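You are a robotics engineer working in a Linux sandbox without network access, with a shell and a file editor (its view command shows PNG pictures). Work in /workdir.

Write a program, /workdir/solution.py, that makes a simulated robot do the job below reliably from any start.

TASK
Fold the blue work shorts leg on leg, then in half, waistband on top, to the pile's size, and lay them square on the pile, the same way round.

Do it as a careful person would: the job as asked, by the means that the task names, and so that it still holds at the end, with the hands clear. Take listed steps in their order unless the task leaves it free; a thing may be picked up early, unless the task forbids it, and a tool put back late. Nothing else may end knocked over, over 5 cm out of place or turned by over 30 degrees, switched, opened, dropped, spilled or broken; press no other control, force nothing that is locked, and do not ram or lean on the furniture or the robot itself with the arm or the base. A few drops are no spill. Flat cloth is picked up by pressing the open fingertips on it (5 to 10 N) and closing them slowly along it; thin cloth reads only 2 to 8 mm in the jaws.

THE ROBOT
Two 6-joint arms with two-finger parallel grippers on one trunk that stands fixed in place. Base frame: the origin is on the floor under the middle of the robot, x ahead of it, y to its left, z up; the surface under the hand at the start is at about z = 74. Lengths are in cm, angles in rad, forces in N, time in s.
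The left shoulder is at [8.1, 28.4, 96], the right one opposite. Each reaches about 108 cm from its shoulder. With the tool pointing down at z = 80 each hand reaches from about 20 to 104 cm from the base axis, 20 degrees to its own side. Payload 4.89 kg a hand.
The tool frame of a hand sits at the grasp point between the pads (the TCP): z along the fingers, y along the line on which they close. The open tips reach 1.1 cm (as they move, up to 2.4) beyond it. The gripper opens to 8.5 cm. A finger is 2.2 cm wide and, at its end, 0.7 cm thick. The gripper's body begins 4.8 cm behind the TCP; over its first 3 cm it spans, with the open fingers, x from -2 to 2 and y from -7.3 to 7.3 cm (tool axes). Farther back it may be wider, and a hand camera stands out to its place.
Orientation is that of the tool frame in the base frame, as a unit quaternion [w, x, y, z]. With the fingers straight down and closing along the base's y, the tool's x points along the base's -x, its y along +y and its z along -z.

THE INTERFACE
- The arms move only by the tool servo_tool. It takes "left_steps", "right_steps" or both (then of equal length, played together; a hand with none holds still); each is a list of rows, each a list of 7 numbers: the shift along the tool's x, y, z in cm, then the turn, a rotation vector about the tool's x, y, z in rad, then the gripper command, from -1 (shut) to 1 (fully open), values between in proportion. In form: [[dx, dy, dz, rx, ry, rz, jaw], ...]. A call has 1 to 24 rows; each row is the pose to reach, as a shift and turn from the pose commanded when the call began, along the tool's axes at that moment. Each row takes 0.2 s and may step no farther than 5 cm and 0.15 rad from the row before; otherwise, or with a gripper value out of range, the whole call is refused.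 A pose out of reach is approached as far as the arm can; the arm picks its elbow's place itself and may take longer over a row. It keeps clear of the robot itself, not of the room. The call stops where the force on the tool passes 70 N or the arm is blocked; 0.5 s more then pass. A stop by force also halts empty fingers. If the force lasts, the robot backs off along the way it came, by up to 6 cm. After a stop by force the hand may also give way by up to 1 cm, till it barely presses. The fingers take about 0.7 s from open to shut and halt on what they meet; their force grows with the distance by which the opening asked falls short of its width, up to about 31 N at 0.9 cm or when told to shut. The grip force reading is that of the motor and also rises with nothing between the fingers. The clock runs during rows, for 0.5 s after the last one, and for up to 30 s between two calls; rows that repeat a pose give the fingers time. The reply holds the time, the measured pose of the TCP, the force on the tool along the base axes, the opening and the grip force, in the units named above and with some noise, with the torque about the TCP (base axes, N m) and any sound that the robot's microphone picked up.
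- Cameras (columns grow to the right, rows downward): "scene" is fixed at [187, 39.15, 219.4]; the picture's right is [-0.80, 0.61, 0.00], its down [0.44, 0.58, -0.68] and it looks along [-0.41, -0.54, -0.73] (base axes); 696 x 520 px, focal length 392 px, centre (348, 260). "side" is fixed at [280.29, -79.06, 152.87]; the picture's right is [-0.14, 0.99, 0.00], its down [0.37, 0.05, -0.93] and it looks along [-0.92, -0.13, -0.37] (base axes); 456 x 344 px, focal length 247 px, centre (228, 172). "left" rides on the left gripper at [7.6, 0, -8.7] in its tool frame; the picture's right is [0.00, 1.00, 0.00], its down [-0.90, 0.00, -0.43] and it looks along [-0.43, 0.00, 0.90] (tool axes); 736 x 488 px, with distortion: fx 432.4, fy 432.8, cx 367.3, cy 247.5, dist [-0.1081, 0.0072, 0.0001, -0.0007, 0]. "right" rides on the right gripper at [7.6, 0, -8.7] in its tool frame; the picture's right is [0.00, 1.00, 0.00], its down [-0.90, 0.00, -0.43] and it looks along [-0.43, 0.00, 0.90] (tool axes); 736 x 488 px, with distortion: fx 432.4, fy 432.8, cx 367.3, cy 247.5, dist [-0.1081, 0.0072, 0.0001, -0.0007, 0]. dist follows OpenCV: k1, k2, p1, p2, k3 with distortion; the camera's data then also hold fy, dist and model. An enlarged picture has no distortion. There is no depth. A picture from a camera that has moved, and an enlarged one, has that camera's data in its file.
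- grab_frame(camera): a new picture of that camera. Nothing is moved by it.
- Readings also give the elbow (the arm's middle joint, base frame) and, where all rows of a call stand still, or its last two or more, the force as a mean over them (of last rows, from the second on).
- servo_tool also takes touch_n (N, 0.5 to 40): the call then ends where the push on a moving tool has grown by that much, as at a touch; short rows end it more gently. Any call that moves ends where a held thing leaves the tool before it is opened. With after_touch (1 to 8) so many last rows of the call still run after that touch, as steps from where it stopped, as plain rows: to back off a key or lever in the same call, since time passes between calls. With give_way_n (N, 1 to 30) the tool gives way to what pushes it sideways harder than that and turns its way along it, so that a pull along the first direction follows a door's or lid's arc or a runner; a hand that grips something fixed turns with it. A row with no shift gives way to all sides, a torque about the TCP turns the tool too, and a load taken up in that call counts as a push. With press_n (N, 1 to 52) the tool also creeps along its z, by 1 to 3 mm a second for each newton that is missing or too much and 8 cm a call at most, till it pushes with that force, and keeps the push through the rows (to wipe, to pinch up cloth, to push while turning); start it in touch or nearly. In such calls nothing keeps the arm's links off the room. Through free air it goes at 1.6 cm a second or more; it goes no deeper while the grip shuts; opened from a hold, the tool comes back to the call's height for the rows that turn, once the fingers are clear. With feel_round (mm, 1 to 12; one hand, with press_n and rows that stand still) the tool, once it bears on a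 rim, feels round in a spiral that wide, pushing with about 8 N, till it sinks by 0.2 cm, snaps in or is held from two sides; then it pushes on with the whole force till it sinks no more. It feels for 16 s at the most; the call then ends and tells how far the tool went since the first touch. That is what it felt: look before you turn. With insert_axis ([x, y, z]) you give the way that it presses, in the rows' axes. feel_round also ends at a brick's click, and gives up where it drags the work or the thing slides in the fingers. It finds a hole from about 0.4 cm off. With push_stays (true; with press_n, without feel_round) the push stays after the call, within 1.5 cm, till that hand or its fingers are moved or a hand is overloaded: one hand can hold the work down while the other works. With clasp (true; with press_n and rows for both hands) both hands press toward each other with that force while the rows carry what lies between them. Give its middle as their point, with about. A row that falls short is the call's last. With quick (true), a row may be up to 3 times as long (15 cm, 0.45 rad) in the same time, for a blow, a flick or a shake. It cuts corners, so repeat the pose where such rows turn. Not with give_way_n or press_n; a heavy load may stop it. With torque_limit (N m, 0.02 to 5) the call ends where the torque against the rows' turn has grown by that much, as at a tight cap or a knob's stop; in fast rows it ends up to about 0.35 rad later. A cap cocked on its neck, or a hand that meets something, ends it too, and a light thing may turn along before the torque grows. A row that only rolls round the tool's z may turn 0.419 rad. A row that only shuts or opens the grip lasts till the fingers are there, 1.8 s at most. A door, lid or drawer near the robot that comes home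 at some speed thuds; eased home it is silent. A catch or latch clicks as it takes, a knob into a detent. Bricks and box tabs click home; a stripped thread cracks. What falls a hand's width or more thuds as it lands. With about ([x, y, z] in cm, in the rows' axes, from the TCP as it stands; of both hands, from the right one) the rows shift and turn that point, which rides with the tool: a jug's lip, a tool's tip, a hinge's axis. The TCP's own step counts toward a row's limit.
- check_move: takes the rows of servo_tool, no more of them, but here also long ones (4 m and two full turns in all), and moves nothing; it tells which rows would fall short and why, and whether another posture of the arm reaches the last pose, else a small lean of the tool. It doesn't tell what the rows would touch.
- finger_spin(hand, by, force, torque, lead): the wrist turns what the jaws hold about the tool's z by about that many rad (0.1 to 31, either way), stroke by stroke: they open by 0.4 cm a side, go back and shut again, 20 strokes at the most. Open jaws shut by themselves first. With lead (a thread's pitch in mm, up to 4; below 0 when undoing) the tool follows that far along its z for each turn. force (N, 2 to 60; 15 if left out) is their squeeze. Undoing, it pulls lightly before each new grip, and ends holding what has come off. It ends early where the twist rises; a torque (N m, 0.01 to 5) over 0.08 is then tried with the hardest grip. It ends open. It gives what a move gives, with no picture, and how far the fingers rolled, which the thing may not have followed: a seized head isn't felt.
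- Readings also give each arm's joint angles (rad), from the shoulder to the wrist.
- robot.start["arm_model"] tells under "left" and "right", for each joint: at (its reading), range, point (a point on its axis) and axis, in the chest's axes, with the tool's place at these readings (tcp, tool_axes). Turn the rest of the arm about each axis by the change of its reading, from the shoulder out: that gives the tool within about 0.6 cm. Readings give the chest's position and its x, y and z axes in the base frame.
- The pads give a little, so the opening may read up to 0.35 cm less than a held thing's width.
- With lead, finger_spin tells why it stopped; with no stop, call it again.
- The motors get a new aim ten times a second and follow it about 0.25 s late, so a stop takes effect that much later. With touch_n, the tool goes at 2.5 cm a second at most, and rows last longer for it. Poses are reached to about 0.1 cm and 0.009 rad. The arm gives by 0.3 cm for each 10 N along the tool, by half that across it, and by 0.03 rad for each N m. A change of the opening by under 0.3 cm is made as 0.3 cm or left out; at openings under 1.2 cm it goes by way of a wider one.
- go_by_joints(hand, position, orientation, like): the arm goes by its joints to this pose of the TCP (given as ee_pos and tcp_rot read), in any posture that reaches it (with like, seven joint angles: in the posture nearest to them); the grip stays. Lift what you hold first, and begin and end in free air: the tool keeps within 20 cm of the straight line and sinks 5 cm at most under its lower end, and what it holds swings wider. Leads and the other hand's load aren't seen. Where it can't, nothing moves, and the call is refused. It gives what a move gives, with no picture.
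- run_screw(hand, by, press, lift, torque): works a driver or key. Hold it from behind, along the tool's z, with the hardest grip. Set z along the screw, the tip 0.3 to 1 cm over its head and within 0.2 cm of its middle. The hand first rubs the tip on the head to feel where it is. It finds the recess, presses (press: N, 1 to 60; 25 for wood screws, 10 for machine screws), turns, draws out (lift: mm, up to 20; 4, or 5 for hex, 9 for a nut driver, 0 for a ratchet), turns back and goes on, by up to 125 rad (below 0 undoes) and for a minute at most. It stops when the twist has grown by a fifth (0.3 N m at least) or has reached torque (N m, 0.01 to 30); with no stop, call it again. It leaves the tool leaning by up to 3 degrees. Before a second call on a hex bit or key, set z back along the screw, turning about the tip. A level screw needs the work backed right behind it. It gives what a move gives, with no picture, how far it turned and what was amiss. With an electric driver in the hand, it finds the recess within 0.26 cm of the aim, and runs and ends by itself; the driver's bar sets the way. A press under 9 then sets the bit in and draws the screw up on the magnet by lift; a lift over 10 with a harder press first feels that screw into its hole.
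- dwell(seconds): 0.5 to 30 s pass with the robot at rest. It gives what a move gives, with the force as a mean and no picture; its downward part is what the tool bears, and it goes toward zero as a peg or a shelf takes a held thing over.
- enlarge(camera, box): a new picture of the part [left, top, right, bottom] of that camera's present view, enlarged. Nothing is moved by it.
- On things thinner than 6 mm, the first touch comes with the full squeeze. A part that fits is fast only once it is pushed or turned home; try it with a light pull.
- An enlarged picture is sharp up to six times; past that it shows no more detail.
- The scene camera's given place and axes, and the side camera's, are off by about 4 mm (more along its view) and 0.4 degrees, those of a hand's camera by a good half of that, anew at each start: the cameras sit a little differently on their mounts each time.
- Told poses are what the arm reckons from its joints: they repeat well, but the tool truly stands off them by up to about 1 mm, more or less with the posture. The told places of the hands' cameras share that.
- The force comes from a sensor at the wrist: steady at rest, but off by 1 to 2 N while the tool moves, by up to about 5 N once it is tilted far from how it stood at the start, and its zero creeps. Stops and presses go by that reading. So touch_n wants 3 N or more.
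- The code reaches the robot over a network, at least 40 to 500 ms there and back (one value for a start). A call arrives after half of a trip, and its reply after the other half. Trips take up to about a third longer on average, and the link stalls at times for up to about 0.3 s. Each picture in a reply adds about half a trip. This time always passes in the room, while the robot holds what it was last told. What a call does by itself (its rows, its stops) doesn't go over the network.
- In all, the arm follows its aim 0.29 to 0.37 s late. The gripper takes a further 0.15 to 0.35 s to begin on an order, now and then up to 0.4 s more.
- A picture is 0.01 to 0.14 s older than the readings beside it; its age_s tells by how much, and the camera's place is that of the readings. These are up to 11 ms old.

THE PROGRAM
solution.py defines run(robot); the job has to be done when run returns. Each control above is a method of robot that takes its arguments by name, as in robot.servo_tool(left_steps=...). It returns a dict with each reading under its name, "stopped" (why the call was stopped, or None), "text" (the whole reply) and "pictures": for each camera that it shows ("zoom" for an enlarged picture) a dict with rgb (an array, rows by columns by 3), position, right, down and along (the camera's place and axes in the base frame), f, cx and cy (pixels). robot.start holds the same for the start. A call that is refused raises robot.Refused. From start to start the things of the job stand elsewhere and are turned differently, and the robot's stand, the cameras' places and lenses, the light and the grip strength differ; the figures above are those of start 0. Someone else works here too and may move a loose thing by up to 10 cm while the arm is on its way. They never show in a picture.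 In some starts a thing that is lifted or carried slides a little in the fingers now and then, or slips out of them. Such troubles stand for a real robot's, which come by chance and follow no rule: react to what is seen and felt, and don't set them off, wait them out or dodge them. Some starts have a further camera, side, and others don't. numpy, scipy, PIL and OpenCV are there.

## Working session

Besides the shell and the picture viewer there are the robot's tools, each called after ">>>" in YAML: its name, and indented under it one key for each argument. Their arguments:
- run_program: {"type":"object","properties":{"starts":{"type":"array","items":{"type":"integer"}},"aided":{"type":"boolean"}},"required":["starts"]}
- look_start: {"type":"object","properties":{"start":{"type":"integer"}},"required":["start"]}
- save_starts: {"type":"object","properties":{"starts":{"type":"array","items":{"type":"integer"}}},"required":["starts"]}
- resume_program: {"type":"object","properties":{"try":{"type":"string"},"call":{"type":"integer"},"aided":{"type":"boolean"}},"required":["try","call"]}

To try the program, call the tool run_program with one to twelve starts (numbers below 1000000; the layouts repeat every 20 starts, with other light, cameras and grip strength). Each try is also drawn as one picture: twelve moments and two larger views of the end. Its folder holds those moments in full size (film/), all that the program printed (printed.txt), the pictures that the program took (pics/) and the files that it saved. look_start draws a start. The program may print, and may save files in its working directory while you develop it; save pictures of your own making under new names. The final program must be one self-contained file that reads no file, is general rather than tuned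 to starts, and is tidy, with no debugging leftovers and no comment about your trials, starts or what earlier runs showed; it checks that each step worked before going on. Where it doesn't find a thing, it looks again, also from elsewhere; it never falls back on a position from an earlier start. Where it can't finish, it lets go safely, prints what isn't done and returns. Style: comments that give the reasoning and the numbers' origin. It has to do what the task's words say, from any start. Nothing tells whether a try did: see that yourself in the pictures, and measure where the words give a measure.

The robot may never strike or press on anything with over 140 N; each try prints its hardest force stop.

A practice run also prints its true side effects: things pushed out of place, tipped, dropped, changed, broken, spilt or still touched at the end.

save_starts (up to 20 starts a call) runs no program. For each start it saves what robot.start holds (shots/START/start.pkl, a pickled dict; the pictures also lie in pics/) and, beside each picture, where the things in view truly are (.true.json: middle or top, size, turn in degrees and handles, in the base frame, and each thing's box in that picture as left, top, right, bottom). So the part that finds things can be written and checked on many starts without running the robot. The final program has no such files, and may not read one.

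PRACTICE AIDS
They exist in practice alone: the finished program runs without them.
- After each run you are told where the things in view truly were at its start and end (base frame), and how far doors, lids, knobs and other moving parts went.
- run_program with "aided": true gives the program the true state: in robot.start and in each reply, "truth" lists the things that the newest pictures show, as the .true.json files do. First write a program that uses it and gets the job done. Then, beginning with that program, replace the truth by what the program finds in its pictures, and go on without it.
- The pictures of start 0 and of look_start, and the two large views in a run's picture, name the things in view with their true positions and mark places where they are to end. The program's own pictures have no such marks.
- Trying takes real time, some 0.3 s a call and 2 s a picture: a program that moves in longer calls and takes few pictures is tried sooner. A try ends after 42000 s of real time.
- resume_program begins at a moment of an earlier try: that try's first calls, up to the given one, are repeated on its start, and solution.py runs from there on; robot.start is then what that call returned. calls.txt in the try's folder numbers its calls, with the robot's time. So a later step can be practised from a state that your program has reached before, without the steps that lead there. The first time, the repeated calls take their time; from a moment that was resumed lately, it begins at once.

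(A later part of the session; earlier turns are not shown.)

View /workdir/dev/m0.png

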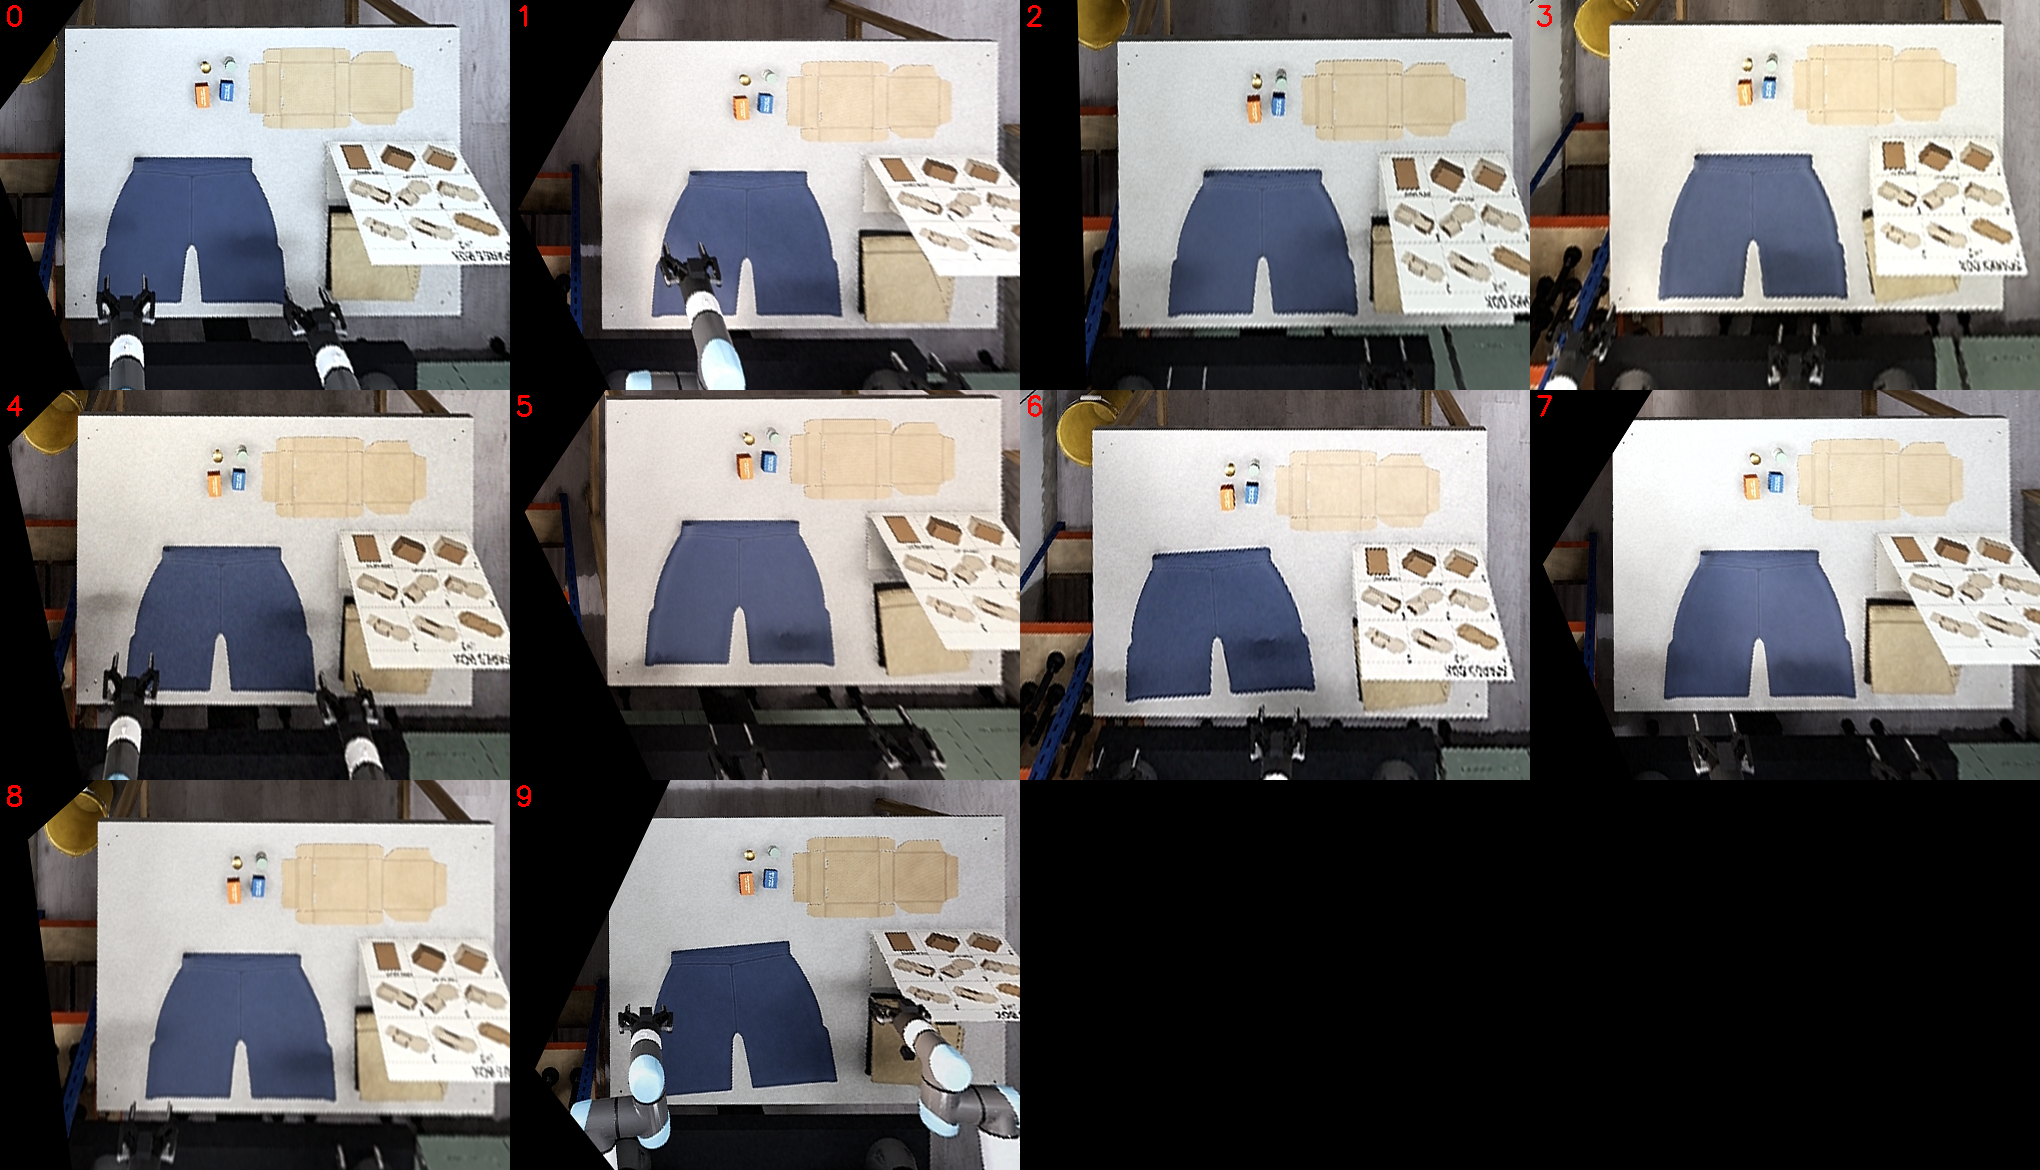

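View /workdir/dev/m1.png

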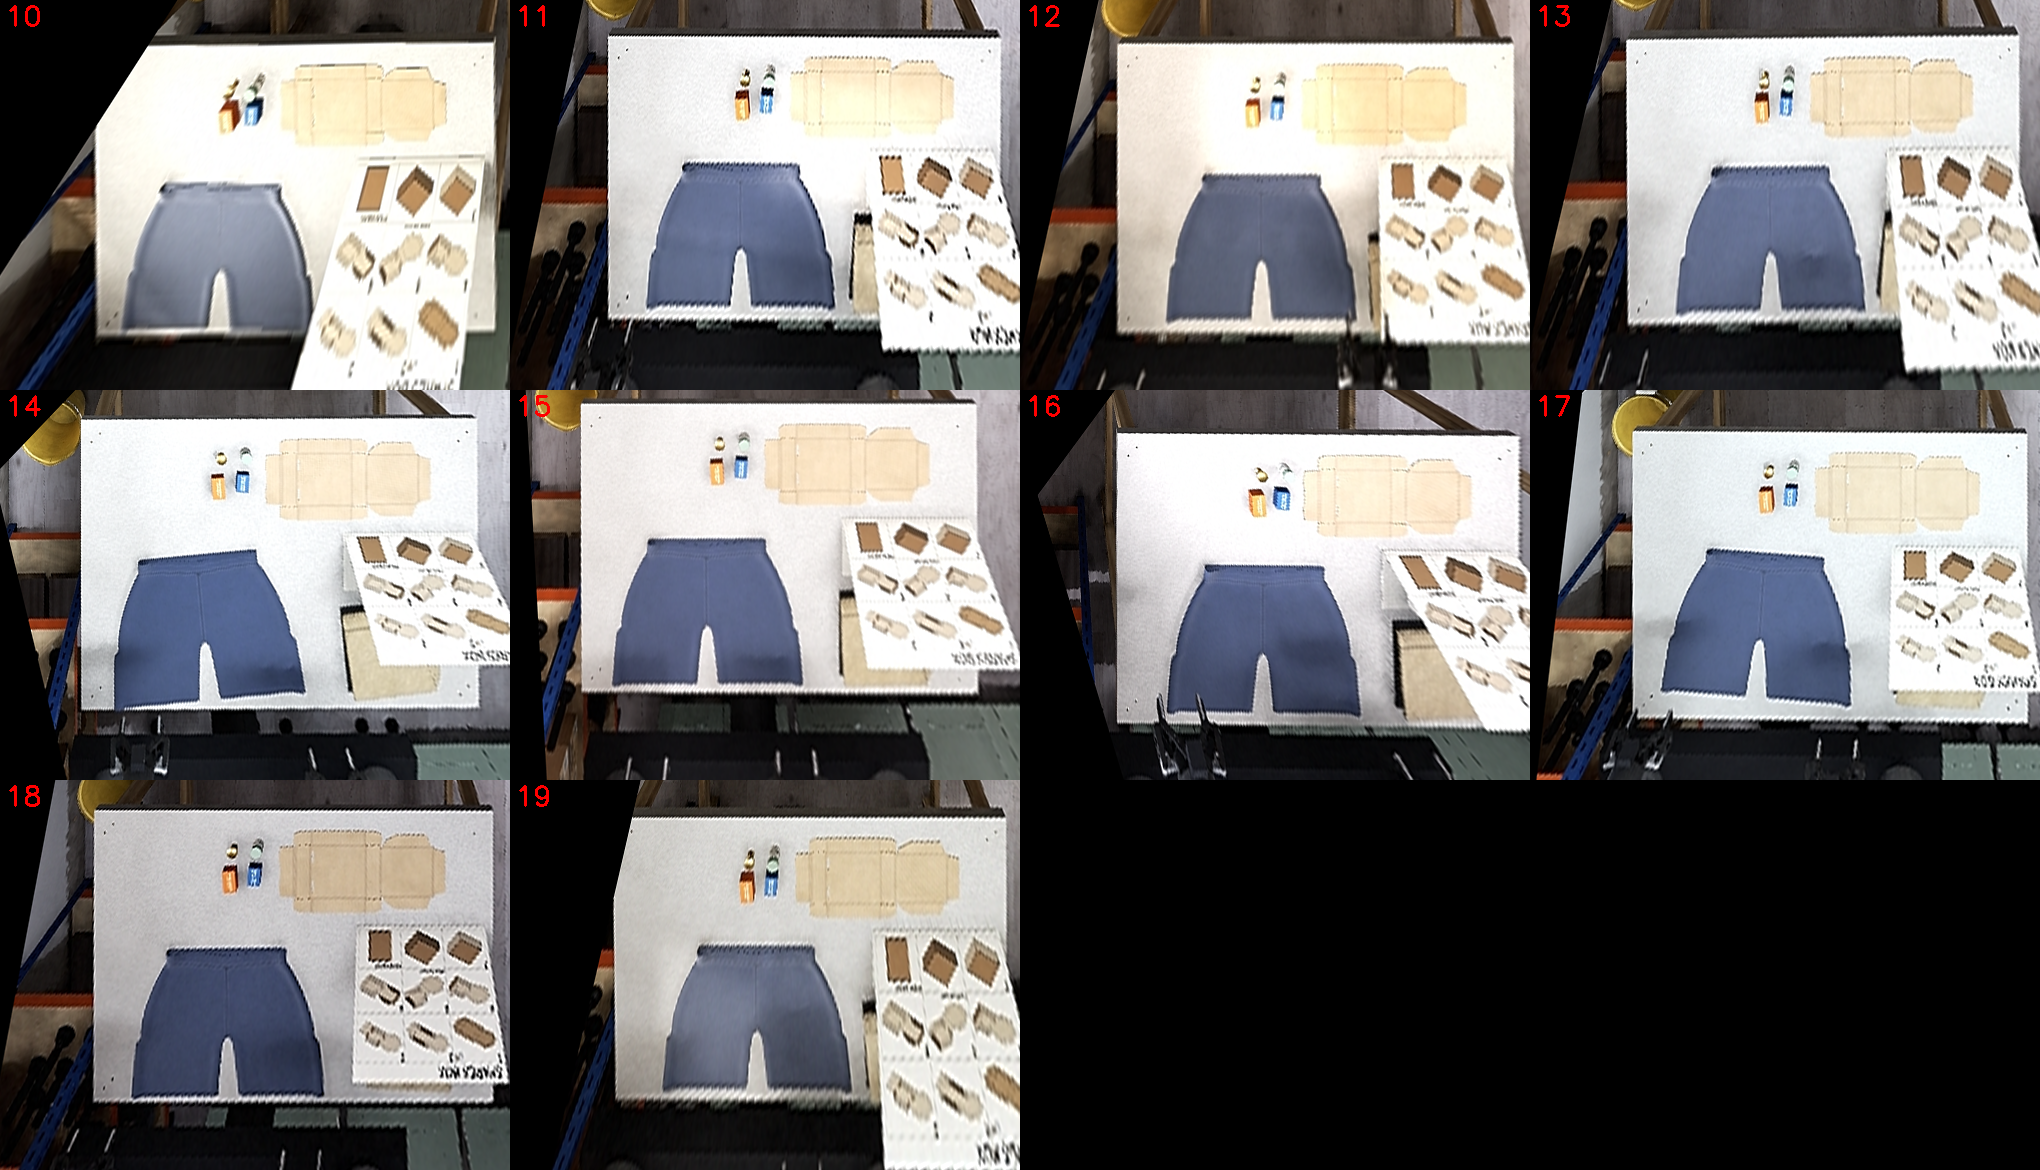

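```bash
cd /workdir; python3 - <<'E'
import pickle,cv2,numpy as np
ims=[]
for s in (2,8,9,12):
    d=pickle.load(open(f'shots/{s}/start.pkl','rb'))
    im=d['pictures']['right']['rgb'][...,::-1]; print(im.shape, d['pictures']['right']['f'], d['pictures']['right']['position'],d['right_ee_pos'])
    ims.append(cv2.resize(im,(736,488)))
cv2.imwrite('dev/a.png',np.vstack([np.hstack(ims[:2]),np.hstack(ims[2:])]))
ims=[]
for s in (10,0,16,9):
    d=pickle.load(open(f'shots/{s}/start.pkl','rb'))
    p=d['pictures']['scene']; P=np.array([55,-40,85])-p['position']; u=int(P@p['right']/(P@p['along'])*p['f']+p['cx']); v=int(P@p['down']/(P@p['along'])*p['f']+p['cy'])
    im=cv2.getRectSubPix(p['rgb'][...,::-1].copy(),(240,200),(u,v))
    ims.append(cv2.resize(im,None,fx=3,fy=3,interpolation=cv2.INTER_CUBIC))
cv2.imwrite('dev/b.png',np.vstack([np.hstack(ims[:2]),np.hstack(ims[2:])]))
import json
names=set()
for s in range(20):
    d=pickle.load(open(f'shots/{s}/start.pkl','rb'))
    print(s,[(c,p['rgb'].shape[:2],p['f']) for c,p in d['pictures'].items()], d['chest position'], d['arm_model']['left']['point'][0])
    for c in ['scene','right','left','side']:
        for o in json.load(open(f'shots/{s}/pics/000_{c}.true.json'))['things']: names.add(o['name'])
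print(names)
E
```

```text
(488, 736, 3) 432.4 [ 54.54 -32.15 114.53] [62.13, -32.14, 105.81]
(488, 736, 3) 432.4 [ 46.04 -28.41 116.92] [53.64, -28.38, 108.21]
(488, 736, 3) 432.4 [ 60.72 -32.23 107.74] [68.3, -32.22, 99.05]
(488, 736, 3) 432.4 [ 62.79 -35.12 109.82] [70.36, -35.16, 101.09]
0 [('scene', (520, 696), 392.4), ('right', (488, 736), 432.4), ('left', (488, 736), 432.4), ('side', (344, 456), 246.8)] [0.0, 0.01, 96.0] [6.0, 42.0, 0.0]
1 [('scene', (520, 696), 389.6), ('right', (488, 736), 432.4), ('left', (488, 736), 432.4), ('side', (344, 456), 249.9)] [0.01, -0.01, 96.0] [6.0, 42.0, 0.0]
2 [('scene', (520, 696), 449.8), ('right', (488, 736), 432.4), ('left', (488, 736), 432.4), ('side', (344, 456), 236.5)] [0.02, -0.01, 96.0] [6.0, 42.0, 0.0]
3 [('scene', (520, 696), 354.8), ('right', (488, 736), 432.4), ('left', (488, 736), 432.4), ('side', (344, 456), 236.9)] [-0.02, -0.02, 96.01] [6.0, 42.0, 0.0]
4 [('scene', (520, 696), 380.5), ('right', (488, 736), 432.4), ('left', (488, 736), 432.4), ('side', (344, 456), 233.1)] [0.01, 0.01, 96.01] [6.0, 42.0, 0.0]
5 [('scene', (520, 696), 468.1), ('right', (488, 736), 432.4), ('left', (488, 736), 432.4), ('side', (344, 456), 240.0)] [-0.01, -0.02, 96.0] [6.0, 42.0, 0.0]
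6 [('scene', (520, 696), 358.2), ('right', (488, 736), 432.4), ('left', (488, 736), 432.4), ('side', (344, 456), 251.1)] [-0.02, 0.02, 96.02] [6.0, 42.0, 0.0]
7 [('scene', (520, 696), 385.5), ('right', (488, 736), 432.4), ('left', (488, 736), 432.4), ('side', (344, 456), 295.6)] [0.01, 0.0, 96.0] [6.0, 42.0, 0.0]
8 [('scene', (520, 696), 369.8), ('right', (488, 736), 432.4), ('left', (488, 736), 432.4), ('side', (344, 456), 233.0)] [-0.0, 0.0, 96.0] [6.0, 42.0, 0.0]
9 [('scene', (520, 696), 416.3), ('right', (488, 736), 432.4), ('left', (488, 736), 432.4), ('side', (344, 456), 228.2)] [0.02, -0.0, 96.01] [6.0, 42.0, 0.0]
10 [('scene', (520, 696), 424.0), ('right', (488, 736), 432.4), ('left', (488, 736), 432.4), ('side', (344, 456), 246.1)] [0.0, 0.01, 96.0] [6.0, 42.0, 0.0]
11 [('scene', (520, 696), 355.6), ('right', (488, 736), 432.4), ('left', (488, 736), 432.4), ('side', (344, 456), 258.8)] [0.01, -0.02, 96.02] [6.0, 42.0, 0.0]
12 [('scene', (520, 696), 353.5), ('right', (488, 736), 432.4), ('left', (488, 736), 432.4), ('side', (344, 456), 231.0)] [0.0, -0.01, 95.99] [6.0, 42.0, 0.0]
13 [('scene', (520, 696), 352.6), ('right', (488, 736), 432.4), ('left', (488, 736), 432.4), ('side', (344, 456), 265.6)] [0.01, -0.0, 95.98] [6.0, 42.0, 0.0]
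14 [('scene', (520, 696), 374.2), ('right', (488, 736), 432.4), ('left', (488, 736), 432.4), ('side', (344, 456), 316.8)] [0.0, -0.0, 95.99] [6.0, 42.0, 0.0]
15 [('scene', (520, 696), 361.7), ('right', (488, 736), 432.4), ('left', (488, 736), 432.4), ('side', (344, 456), 238.3)] [-0.02, 0.02, 95.98] [6.0, 42.0, 0.0]
16 [('scene', (520, 696), 400.3), ('right', (488, 736), 432.4), ('left', (488, 736), 432.4), ('side', (344, 456), 237.1)] [-0.01, -0.01, 96.0] [6.0, 42.0, 0.0]
17 [('scene', (520, 696), 362.4), ('right', (488, 736), 432.4), ('left', (488, 736), 432.4), ('side', (344, 456), 249.2)] [-0.01, -0.02, 96.0] [6.0, 42.0, 0.0]
18 [('scene', (520, 696), 359.7), ('right', (488, 736), 432.4), ('left', (488, 736), 432.4), ('side', (344, 456), 246.3)] [-0.0, -0.0, 96.01] [6.0, 42.0, 0.0]
19 [('scene', (520, 696), 359.4), ('right', (488, 736), 432.4), ('left', (488, 736), 432.4), ('side', (344, 456), 248.8)] [-0.0, 0.01, 96.01] [6.0, 42.0, 0.0]
{'spares box inner wall', 'folded black shorts', 'spares box front wall', 'spares box right back ear', 'blue work shorts', 'spares box right side', 'spares box right lid wing', 'spares box right front ear', 'spares box leaflet', 'spares box lid', 'folded beige shorts', 'spares box wall top', 'orange packet', 'spares box', 'spares box back wall'}
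```

View /workdir/dev/a.png

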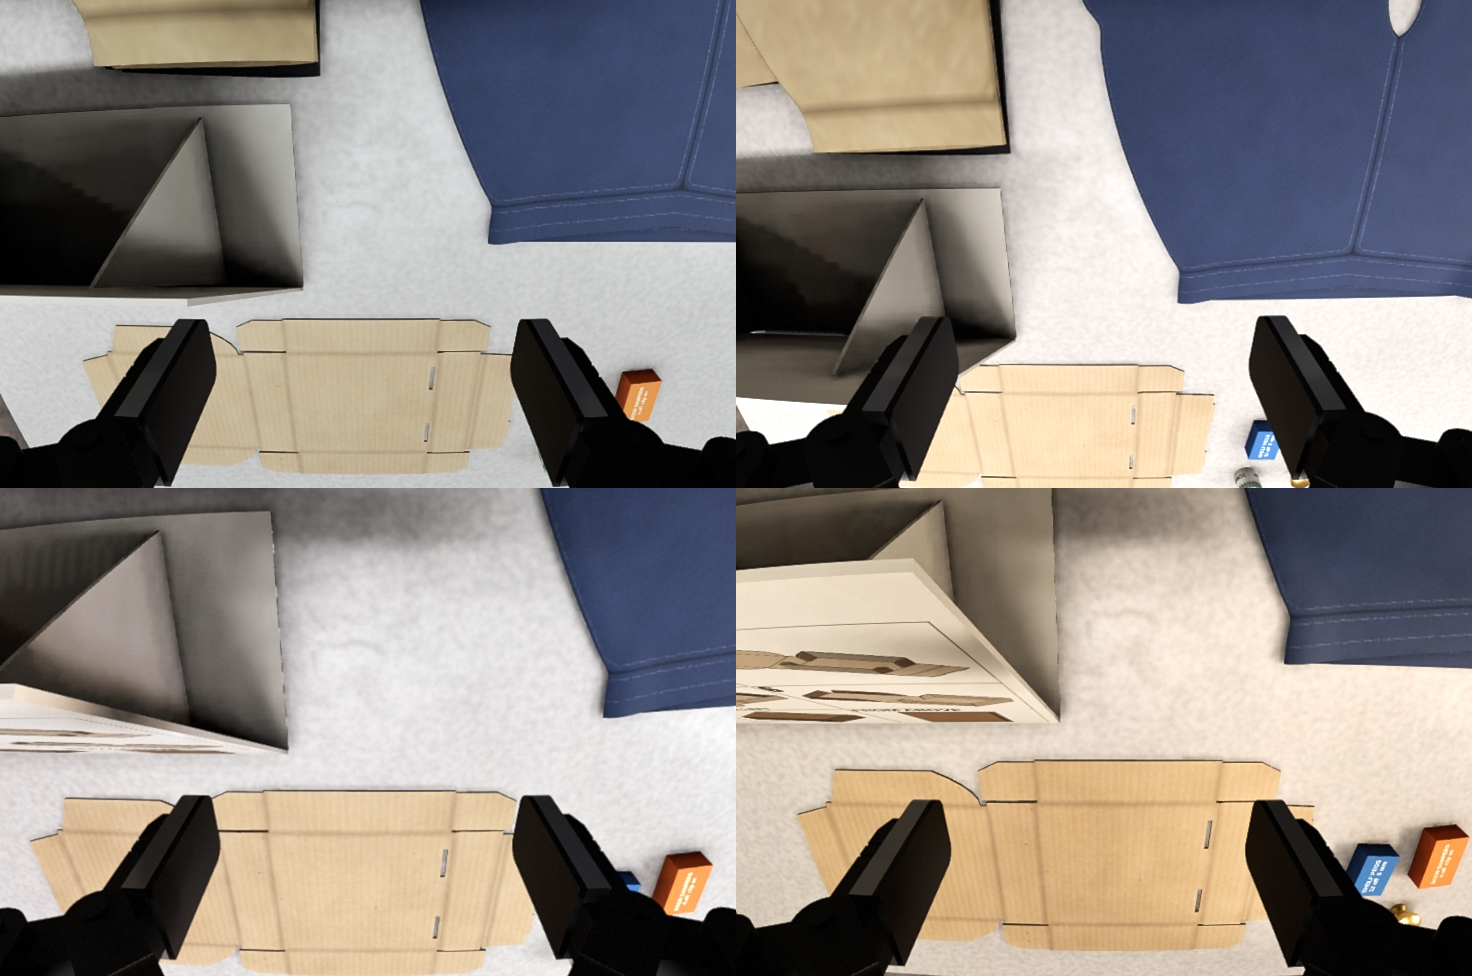

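View /workdir/dev/b.png

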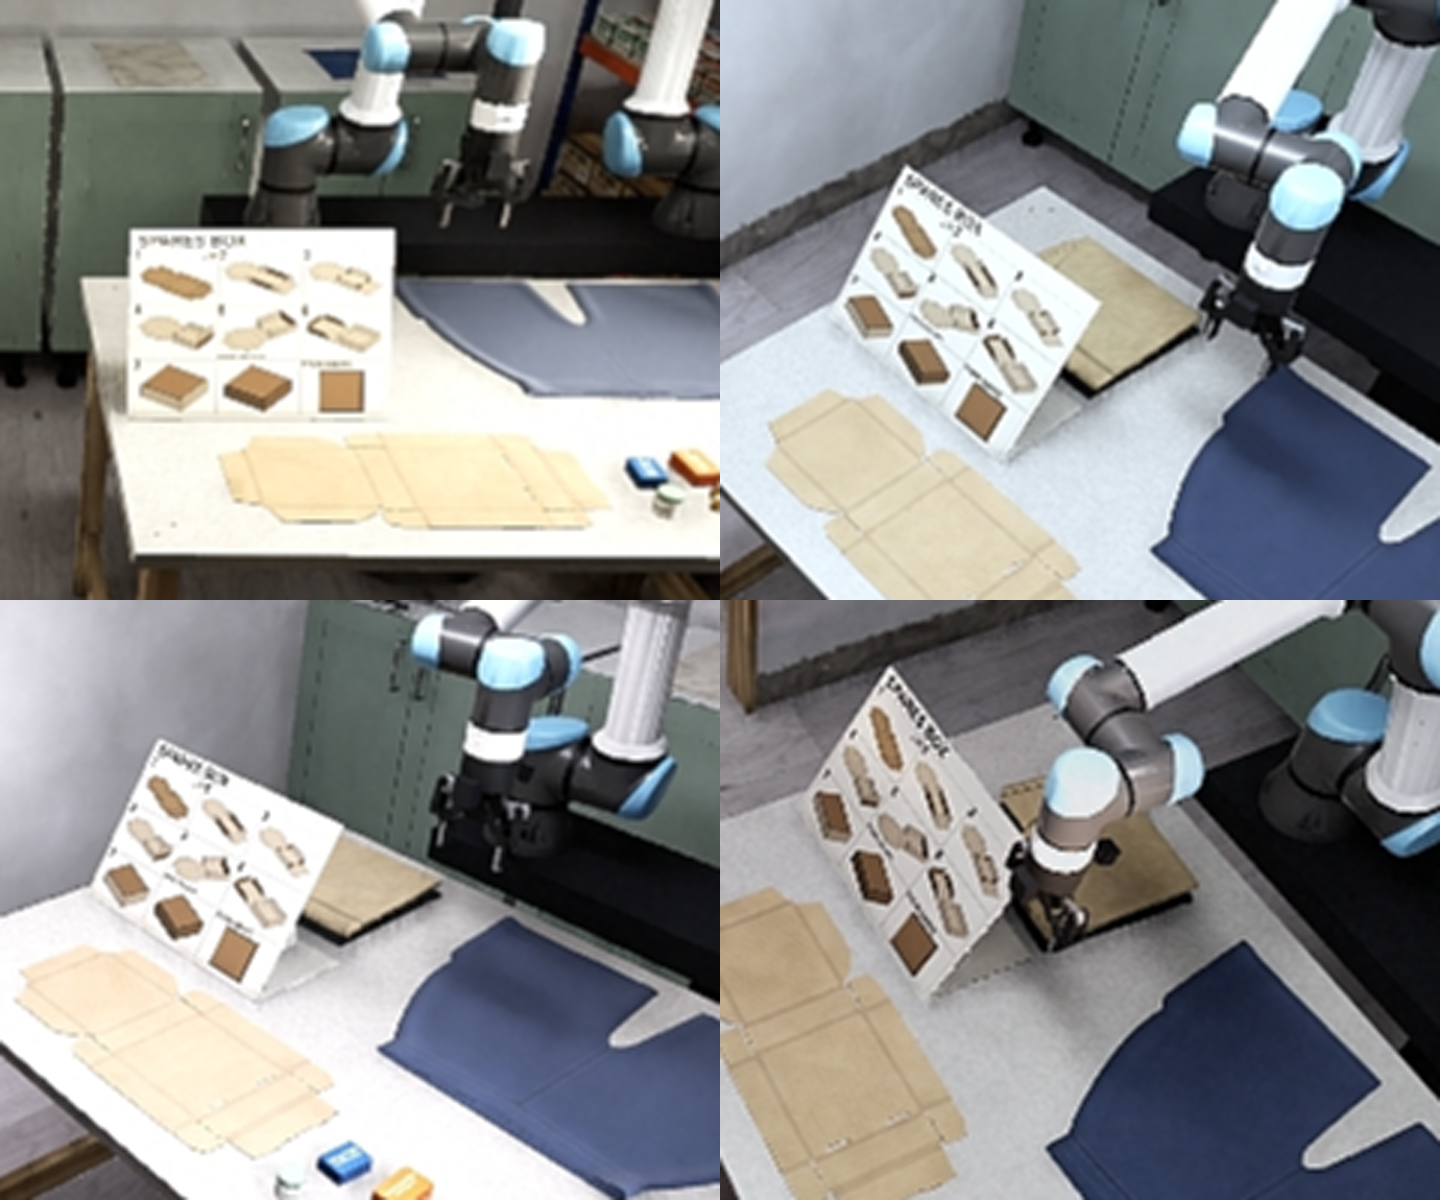

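```bash
cd /workdir; python3 - <<'E'
import json
for s in range(20):
    seen={}
    for c in ['scene','right','left','side']:
        for o in json.load(open(f'shots/{s}/pics/000_{c}.true.json'))['things']: seen[o['name']]=o
    for n in ('spares box leaflet','folded beige shorts'):
        if n in seen: print(s,{k:v for k,v in seen[n].items() if k!='box'})
E
cat > dev/lib.py <<'E'
import numpy as np, cv2, time, pickle
from scipy.spatial.transform import Rotation as Rot, Slerp
DOWN = Rot.from_quat([0, 1, 0, 0])
def quat(q): return Rot.from_quat([q[1], q[2], q[3], q[0]])
def ori(yaw=0., tilt=0., toward=0.):
    """yaw deg about base z; then the fingers lean by tilt deg so as to point toward azimuth `toward`."""
    a = np.radians(toward)
    return Rot.from_rotvec(np.radians(tilt) * np.array([np.sin(a), -np.cos(a), 0])) * Rot.from_euler('z', yaw, degrees=True) * DOWN
def jaw_for(w): return float(np.clip(w / 8.5 * 2 - 1, -1, 1))
class Bot:
    def __init__(s, robot):
        s.r = robot; s.last = robot.start; s.p = {}; s.R = {}; s.j = {}; s.n = 0
        for h in ('left', 'right'):
            s.sync(h); w = s.last[h + '_gripper_width']; s.j[h] = jaw_for(w) if w > 1.2 else -1.
    def sync(s, h):
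        s.p[h] = np.array(s.last[h + '_ee_pos'], float); s.R[h] = quat(s.last[h + '_tcp_rot'])
    def pos(s, h): return np.array(s.last[h + '_ee_pos'], float)
    def rows(s, h, path):
        Ri = s.R[h].inv()
        return [[*map(float, Ri.apply(p - s.p[h])), *map(float, (Ri * R).as_rotvec()), float(j)] for p, R, j in path]
    def say(s, tag, hs=('left', 'right')):
        l = s.last
        print(f"[{tag}] t={l['time']} wall={time.time()%10000:.0f} stop={l['stopped']}", *[f"| {h[0]} p={l[h+'_ee_pos']} F={l[h+'_wrist_force']} w={l[h+'_gripper_width']} g={l[h+'_finger_force']}" for h in hs if h+'_ee_pos' in l], flush=True)
    def play(s, paths, tag='', **kw):
        n = max(len(p) for p in paths.values())
        paths = {h: p + [p[-1]] * (n - len(p)) for h, p in paths.items()}
        for i in range(0, n, 24):
            rep = s.r.servo_tool(**{h + '_steps': s.rows(h, p[i:i + 24]) for h, p in paths.items()}, **kw)
            s.last = {**s.last, **rep}
            for h, p in paths.items():
                s.p[h], s.R[h], s.j[h] = p[i:i + 24][-1]
                if rep['stopped'] or 'press_n' in kw or np.linalg.norm(s.pos(h) - s.p[h]) > 0.8:
                    if not rep['stopped'] and 'press_n' not in kw: print('  off', h, s.pos(h) - s.p[h], rep['text'][:300])
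                    s.sync(h)
            s.say(tag, list(paths))
            if rep['stopped']: return False
        return True
    def line(s, a, b, n):
        sl = Slerp([0, 1], Rot.concatenate([a[1], b[1]]))
        return [(a[0] + (b[0] - a[0]) * t, sl(t), b[2]) for t in np.arange(1, n + 1) / n]
    def cur(s, h): return (s.p[h], s.R[h], s.j[h])
    def plan(s, ways, step=4.5, turn=0.14):
        """ways: {hand: [(p,R,j),...]} equal length lists, None keeps."""
        cur = {h: s.cur(h) for h in ways}; out = {h: [] for h in ways}
        for k in range(len(next(iter(ways.values())))):
            nxt = {}
            for h in ways:
                w = tuple(ways[h][k]) + (None,) * 2
                nxt[h] = tuple(cur[h][i] if w[i] is None else (np.array(w[i], float) if i == 0 else w[i]) for i in range(3))
            n = max(1, *[int(np.ceil(max(np.linalg.norm(nxt[h][0] - cur[h][0]) / step, (cur[h][1].inv() * nxt[h][1]).magnitude() / turn))) for h in ways])
            for h in ways: out[h] += s.line(cur[h], nxt[h], n)
            cur = nxt
        return out
    def go(s, tag='', step=4.5, turn=0.14, kw={}, **ways):
        return s.play(s.plan({h: (w if isinstance(w, list) else [w]) for h, w in ways.items()}, step, turn), tag, **kw)
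    def check(s, **ways):
        rep = s.r.check_move(**{h + '_steps': s.rows(h, [(np.array(w[0], float), w[1], s.j[h]) for w in ws]) for h, ws in ways.items()})
        return rep['text']
    def pic(s, cam):
        rep = s.r.grab_frame(camera=cam); return rep['pictures'][cam]
    def zoom(s, P, half=40, cam='scene'):
        c = s.cams[cam]; d = np.array(P, float) - c['position']; z = d @ c['along']
        u = d @ c['right'] / z * c['f'] + c['cx']; v = d @ c['down'] / z * c['f'] + c['cy']; r = half / z * c['f']
        H, W = c['rgb'].shape[:2]
        return s.r.enlarge(camera=cam, box=[int(max(0, u - r)), int(max(0, v - r * .75)), int(min(W, u + r)), int(min(H, v + r * .75))])['pictures']['zoom']
E
cat > dev/mk.sh <<'E'
#!/bin/bash
cat /workdir/dev/lib.py /workdir/dev/$1 > /workdir/solution.py; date
E
chmod +x dev/mk.sh
cat > dev/e1.py <<'E'
def run(robot):
    b = Bot(robot); b.cams = robot.start['pictures']
    b.go('look', right=([44, -42, 118], ori()), left=([66, 30, 118], ori()))
    print(b.last['text']); print(list(b.last['pictures']))
    b.pic('right'); b.pic('left')
    b.go('look', right=[([44, -42, 112], ori()), ([40, -45, 112], ori(0, 20, 180))])
    b.pic('right')
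    # observer
    b.go('obs', right=([60, 5, 95], ori()), left=([75.5, 32, 80], ori()))
    b.go('touch', step=0.5, kw=dict(touch_n=4), left=([75.5, 32, 73], None, jaw_for(6)))
    print(b.last['text'])
    b.pic('left')
    p, R, j = b.cur('left')
    b.play({'left': [(p, R, j)] * 4 + [(p, R, x) for x in np.linspace(j, -1, 14)] + [(p, R, -1)] * 3}, 'pinch', press_n=7)
    print(b.last['text'])
    b.pic('left'); b.zoom([75, 32, 76], 20)
    b.go('lift', step=2, left=([75.5, 28, 88],))
    print(b.last['text'])
    b.pic('left'); b.pic('right'); b.zoom([60, 25, 76], 45)
E
dev/mk.sh e1.py
```

```text
0 {'name': 'folded beige shorts', 'centre': [46.8, -44.9, 76.4], 'size': [31.7, 27.8, 1.6], 'yaw': -91.0, 'tilt': 0, 'foot_top_z': [75.6, 77.2]}
1 {'name': 'folded beige shorts', 'centre': [38.6, -53.0, 76.4], 'size': [31.7, 27.8, 1.6], 'yaw': -89.0, 'tilt': 0, 'foot_top_z': [75.6, 77.2]}
2 {'name': 'spares box leaflet', 'centre': [69.0, -60.0, 87.3], 'size': [42.0, 19.3, 26.5], 'yaw': 90.0, 'tilt': 0, 'foot_top_z': [74.0, 100.5]}
2 {'name': 'folded beige shorts', 'centre': [42.1, -51.9, 76.4], 'size': [31.7, 27.8, 1.6], 'yaw': -90.0, 'tilt': 0, 'foot_top_z': [75.6, 77.2]}
4 {'name': 'spares box leaflet', 'centre': [73.9, -55.0, 87.3], 'size': [42.0, 19.3, 26.5], 'yaw': 90.0, 'tilt': 0, 'foot_top_z': [74.0, 100.5]}
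4 {'name': 'folded beige shorts', 'centre': [46.1, -50.9, 76.4], 'size': [31.7, 27.8, 1.6], 'yaw': -92.0, 'tilt': 0, 'foot_top_z': [75.6, 77.2]}
7 {'name': 'folded beige shorts', 'centre': [46.8, -45.7, 76.4], 'size': [31.7, 27.8, 1.6], 'yaw': -91.0, 'tilt': 0, 'foot_top_z': [75.6, 77.2]}
8 {'name': 'spares box leaflet', 'centre': [68.9, -60.0, 87.3], 'size': [42.0, 19.3, 26.5], 'yaw': 90.0, 'tilt': 0, 'foot_top_z': [74.0, 100.5]}
8 {'name': 'folded beige shorts', 'centre': [41.3, -53.7, 76.4], 'size': [31.7, 27.8, 1.6], 'yaw': -88.0, 'tilt': 0, 'foot_top_z': [75.6, 77.2]}
9 {'name': 'spares box leaflet', 'centre': [69.0, -60.0, 87.3], 'size': [42.0, 19.3, 26.5], 'yaw': 90.0, 'tilt': 0, 'foot_top_z': [74.0, 100.5]}
9 {'name': 'folded beige shorts', 'centre': [41.9, -53.8, 76.4], 'size': [31.7, 27.8, 1.6], 'yaw': -92.0, 'tilt': 0, 'foot_top_z': [75.6, 77.2]}
10 {'name': 'spares box leaflet', 'centre': [68.9, -60.0, 87.3], 'size': [42.0, 19.3, 26.5], 'yaw': 90.0, 'tilt': 0, 'foot_top_z': [74.0, 100.5]}
10 {'name': 'folded beige shorts', 'centre': [41.3, -56.5, 76.4], 'size': [31.7, 27.8, 1.6], 'yaw': -91.0, 'tilt': 0, 'foot_top_z': [75.6, 77.2]}
11 {'name': 'spares box leaflet', 'centre': [68.9, -60.0, 87.3], 'size': [42.0, 19.3, 26.5], 'yaw': 90.0, 'tilt': 0, 'foot_top_z': [74.0, 100.5]}
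11 {'name': 'folded beige shorts', 'centre': [41.1, -50.0, 76.4], 'size': [31.7, 27.8, 1.6], 'yaw': -92.0, 'tilt': 0, 'foot_top_z': [75.6, 77.2]}
12 {'name': 'spares box leaflet', 'centre': [69.0, -60.0, 87.3], 'size': [42.0, 19.3, 26.5], 'yaw': 90.0, 'tilt': 0, 'foot_top_z': [74.0, 100.5]}
12 {'name': 'folded beige shorts', 'centre': [39.3, -52.0, 76.4], 'size': [31.7, 27.8, 1.6], 'yaw': -87.0, 'tilt': 0, 'foot_top_z': [75.6, 77.2]}
13 {'name': 'folded beige shorts', 'centre': [41.3, -52.6, 76.4], 'size': [31.7, 27.8, 1.6], 'yaw': -95.0, 'tilt': 0, 'foot_top_z': [75.6, 77.2]}
15 {'name': 'folded beige shorts', 'centre': [49.7, -43.8, 76.4], 'size': [31.7, 27.8, 1.6], 'yaw': -89.0, 'tilt': 0, 'foot_top_z': [75.6, 77.2]}
17 {'name': 'spares box leaflet', 'centre': [68.9, -60.0, 87.3], 'size': [42.0, 19.3, 26.5], 'yaw': 90.0, 'tilt': 0, 'foot_top_z': [74.0, 100.5]}
19 {'name': 'folded beige shorts', 'centre': [40.5, -52.3, 76.4], 'size': [31.7, 27.8, 1.6], 'yaw': -85.0, 'tilt': 0, 'foot_top_z': [75.6, 77.2]}
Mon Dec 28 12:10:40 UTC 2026
```

>>> run_program:
  starts: [0]
  aided: true

```text
start 0: the program ran to its end; ended at 24 s after 15 calls; force stops 0; side effects: work shorts is still touched; picture: runs/002_start0/film.png
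truly, at the start (base frame, cm): blue work shorts middle [54.1, 15.9, 74.3], its own corners (two of the hem, then the upper outer ends) [[30.6, 47.8, 74.6], [30.1, -15.6, 74.6], [78.1, -4.1, 74.7], [78.3, 35.2, 75.1]], the middle of its top edge [78.3, 15.7, 74.2], 100% lying open; spares box right front ear middle [89.9, -11.1, 74.1], turned to -0.0 degrees (shut 90.0, open 0.0); spares box right side middle [89.9, -22.8, 74.1], turned to 0.0 degrees (shut 90.0, open 0.0); folded beige shorts middle [46.8, -44.9, 76.4], turned -91.0 degrees; folded black shorts middle [45.9, -44.9, 74.8], turned -94.0 degrees
truly, at the end (base frame, cm): blue work shorts middle [56.0, 16.2, 75.7], its own corners (two of the hem, then the upper outer ends) [[38.3, 49.6, 74.4], [32.1, -15.3, 74.5], [79.5, -1.7, 74.5], [78.2, 29.0, 84.8]], the middle of its top edge [78.8, 17.9, 75.5], 93% lying open; orange packet middle [99.5, 12.5, 75.2], turned -176.0 degrees; blue packet middle [101.0, 4.5, 75.1], turned 176.0 degrees; brass doorknob middle [109.0, 11.5, 75.5], turned 90.0 degrees; spares box right front ear middle [89.9, -11.1, 74.1], turned to -0.0 degrees (shut 90.0, open 0.0); paint pot middle [110.0, 3.5, 75.8], turned 90.0 degrees; spares box inner wall middle [101.0, -5.8, 74.1], turned to 0.0 degrees (shut 90.0, open 0.0)
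truly, parts that move: spares box right front ear turns from 90 (shut) to 0 (open) degrees: -0 at the start, -0 to -0 on the way, -0 at the end; spares box right side turns from 90 (shut) to 0 (open) degrees: 0 at the start, 0 to 0 on the way, 0 at the end; spares box inner wall turns from 90 (shut) to 0 (open) degrees: 0 at the start, 0 to 0 on the way, 0 at the end
25, 2.297, 1.571, -0.049]
left_elbow: [35.6, 42.8, 126.5]
right_ee_pos: [60.01, 4.97, 95.07]
right_tcp_rot: [-0.002, -0.001, 1.0, 0.0]
right_wrist_force: [-0.1, -0.5, -0.6]
right_torque: [0.08, -0.01, 0.0]
right_gripper_width: 8.53
right_finger_force: 0.0
right_joint angles: [0.527, 0.578, 0.0, 1.314, 1.887, 1.569, 0.525]
right_elbow: [25.7, -29.7, 131.6]
left joints allow a turn about the tool's z of: [2.967, -2.967]
chest position: [0.0, 0.01, 96.0]
chest axes: [[1.0, 0.0, 0.0], [0.0, 1.0, 0.0], [0.0, 0.0, 1.0]]
stopped in row 10 (left hand): the force on the tool changed by as much as was asked; the commanded pose now lies on the row's line, as far along as the tool got
[pinch] t=20.2 wall=94 stop=None | l p=[75.54, 31.94, 76.72] F=[-0.9, -2.4, 7.1] w=0.85 g=29.6
time: 20.2
left_ee_pos: [75.54, 31.94, 76.72]
left_tcp_rot: [0.002, 0.002, 1.0, 0.0]
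left_wrist_force: [-0.9, -2.4, 7.1]
left_mean force: [-0.79, -1.75, 7.59]
left_torque: [-0.05, 0.01, -0.01]
left_gripper_width: 0.85
left_finger_force: 29.6
left_joint angles: [-0.049, 0.764, 0.0, 1.525, 2.292, 1.569, -0.052]
left_elbow: [35.4, 42.7, 126.7]
right_ee_pos: [60.0, 4.96, 95.08]
right_tcp_rot: [-0.002, -0.001, 1.0, 0.0]
right_wrist_force: [-0.1, -0.6, -0.7]
right_mean force: [-0.27, -0.77, -0.45]
right_torque: [0.09, -0.01, -0.01]
right_gripper_width: 8.53
right_finger_force: 0.1
right_joint angles: [0.527, 0.578, 0.0, 1.314, 1.887, 1.569, 0.525]
right_elbow: [25.7, -29.7, 131.6]
left joints allow a turn about the tool's z of: [2.967, -2.967]
chest position: [-0.02, -0.0, 96.0]
chest axes: [[1.0, 0.0, 0.0002], [0.0, 1.0, 0.0001], [-0.0002, -0.0001, 1.0]]
[lift] t=22.8 wall=146 stop=None | l p=[75.52, 28.03, 87.64] F=[-0.8, -0.6, -1.5] w=0.8 g=29.0
time: 22.8
left_ee_pos: [75.52, 28.03, 87.64]
left_tcp_rot: [0.001, 0.002, 1.0, 0.001]
left_wrist_force: [-0.8, -0.6, -1.5]
left_torque: [0.04, 0.0, -0.02]
left_gripper_width: 0.8
left_finger_force: 29.0
left_joint angles: [0.009, 0.63, 0.0, 1.431, 2.063, 1.573, 0.005]
left_elbow: [31.0, 41.08, 130.29]
right_ee_pos: [60.01, 4.97, 95.06]
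right_tcp_rot: [-0.002, -0.001, 1.0, 0.0]
right_wrist_force: [-0.2, -1.2, -0.2]
right_torque: [0.17, -0.03, 0.0]
right_gripper_width: 8.53
right_finger_force: 0.2
right_joint angles: [0.527, 0.578, 0.0, 1.314, 1.887, 1.569, 0.525]
right_elbow: [25.7, -29.7, 131.6]
left joints allow a turn about the tool's z of: [2.967, -2.967]
chest position: [0.0, 0.01, 96.0]
chest axes: [[1.0, 0.0, 0.0], [0.0, 1.0, 0.0], [0.0, 0.0, 1.0]]
```

```bash
cd /workdir; ls -R runs/002_start0; cat runs/002_start0/calls.txt; grep -E '^\[' runs/002_start0/printed.txt
```

```text
runs/002_start0:
calls.txt
film
film.png
pics
printed.txt
solution.py

runs/002_start0/film:
00_0s.png
01_0s.png
02_5s.png
03_5s.png
04_5s.png
05_12s.png
06_12s.png
07_20s.png
08_20s.png
09_20s.png
10_24s.png
11_24s.png

runs/002_start0/pics:
000_left.json
000_left.png
000_right.json
000_right.png
000_scene.json
000_scene.png
000_side.json
000_side.png
002_right.json
002_right.png
003_left.json
003_left.png
006_right.json
006_right.png
010_left.json
010_left.png
013_left.json
013_left.png
014_zoom.json
014_zoom.png
016_left.json
016_left.png
017_right.json
017_right.png
018_zoom.json
018_zoom.png
1 2.6 s servo_tool
2 2.8 s grab_frame
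3 3.1 s grab_frame
4 5.1 s servo_tool
5 5.3 s grab_frame
6 9.7 s servo_tool
7 12.4 s servo_tool
8 12.6 s grab_frame
9 20.2 s servo_tool
10 20.4 s grab_frame
11 20.6 s enlarge
12 22.8 s servo_tool
13 23.0 s grab_frame
14 23.3 s grab_frame
15 23.6 s enlarge
[look] t=2.6 wall=9874 stop=None | r p=[43.97, -42.01, 117.95] F=[0.5, -0.2, -0.1] w=8.53 g=0.0 | l p=[65.96, 29.96, 117.98] F=[-0.4, -0.1, -1.0] w=8.53 g=0.0
[]
[look] t=5.1 wall=9882 stop=None | r p=[39.99, -45.05, 112.03] F=[0.8, 0.0, 0.1] w=8.53 g=0.1
[obs] t=9.7 wall=9893 stop=None | r p=[60.01, 4.97, 95.05] F=[-0.2, -0.8, -0.5] w=8.53 g=0.1 | l p=[75.49, 32.03, 79.96] F=[-0.4, -0.3, 0.8] w=8.53 g=0.0
[touch] t=12.4 wall=9917 stop=stopped in row 10 (left hand): the force on the tool changed by as much as was asked; the commanded pose now lies on the row's line, as far along as the tool got | l p=[75.52, 32.01, 76.2] F=[-0.3, 0.6, 2.1] w=6.05 g=0.1
[pinch] t=20.2 wall=94 stop=None | l p=[75.54, 31.94, 76.72] F=[-0.9, -2.4, 7.1] w=0.85 g=29.6
[lift] t=22.8 wall=146 stop=None | l p=[75.52, 28.03, 87.64] F=[-0.8, -0.6, -1.5] w=0.8 g=29.0
```

View /workdir/runs/002_start0/film.png

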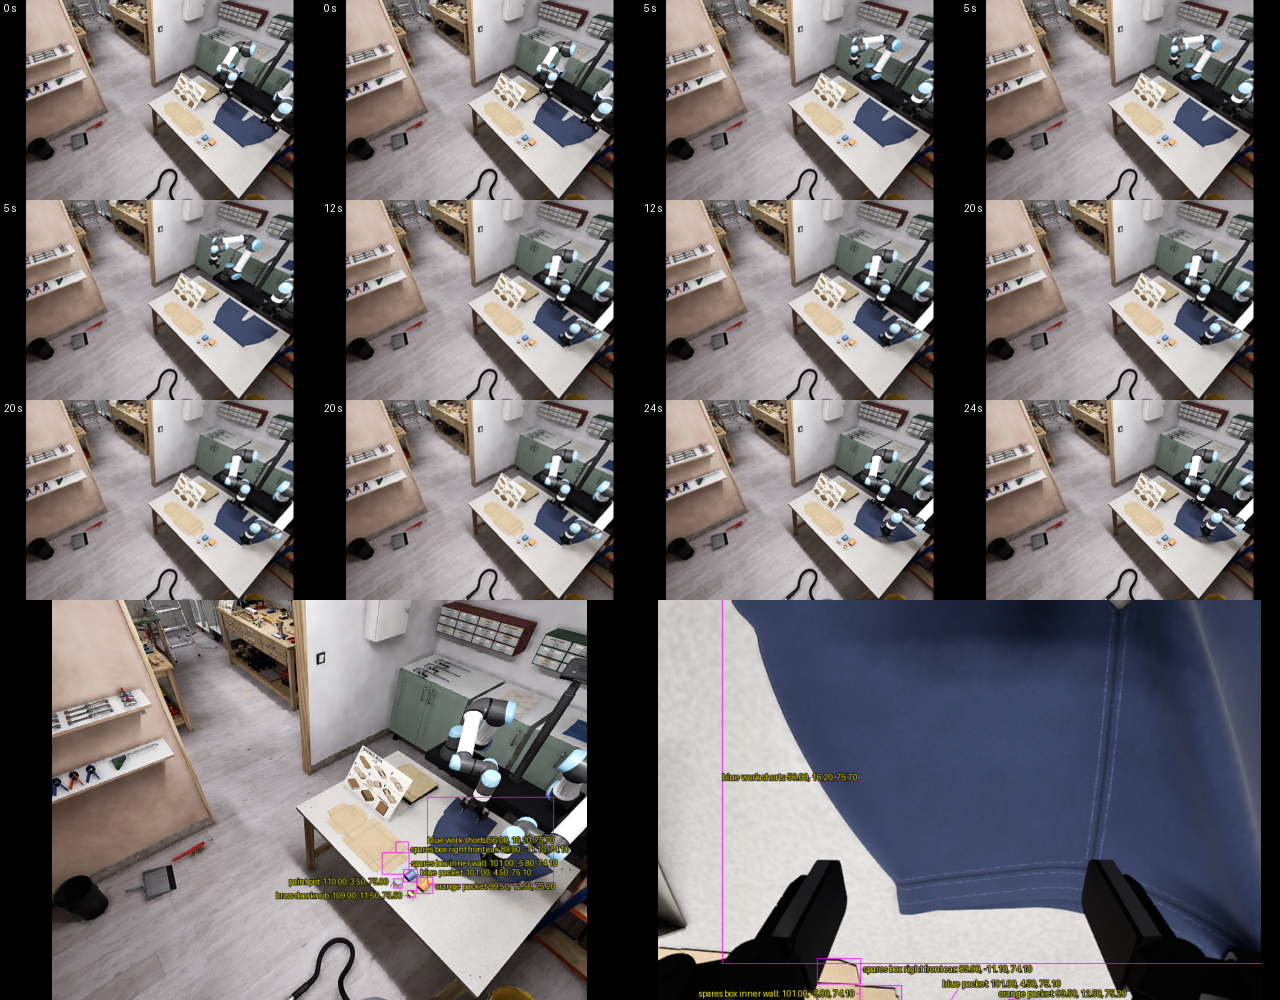

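```bash
cd /workdir; cat > dev/sheet.py <<'E'
import sys,cv2,numpy as np,glob,os
# usage: sheet.py rundir cols width names...
d,cols,w=sys.argv[1],int(sys.argv[2]),int(sys.argv[3])
fs=[]
for n in sys.argv[4:] or ['*']:
    fs+=[f for f in sorted(glob.glob(f'{d}/pics/{n}*.png')) if n!='*' or '/000_' not in f] or sorted(glob.glob(f'{d}/{n}*.png'))
h=int(w*2/3); ims=[]
for f in fs:
    im=cv2.imread(f); k=min(w/im.shape[1],h/im.shape[0]); im=cv2.resize(im,None,fx=k,fy=k,interpolation=cv2.INTER_AREA)
    c=np.zeros((h,w,3),'u1'); c[:im.shape[0],:im.shape[1]]=im[:h,:w]
    cv2.putText(c,os.path.basename(f)[:-4],(4,18),0,0.6,(0,0,255),2); ims.append(c)
ims+=[ims[0]*0]*(-len(ims)%cols)
cv2.imwrite('/workdir/dev/a.png',np.vstack([np.hstack(ims[i:i+cols]) for i in range(0,len(ims),cols)]))
E
python3 dev/sheet.py runs/002_start0 3 640
```

```text
(no output)
```

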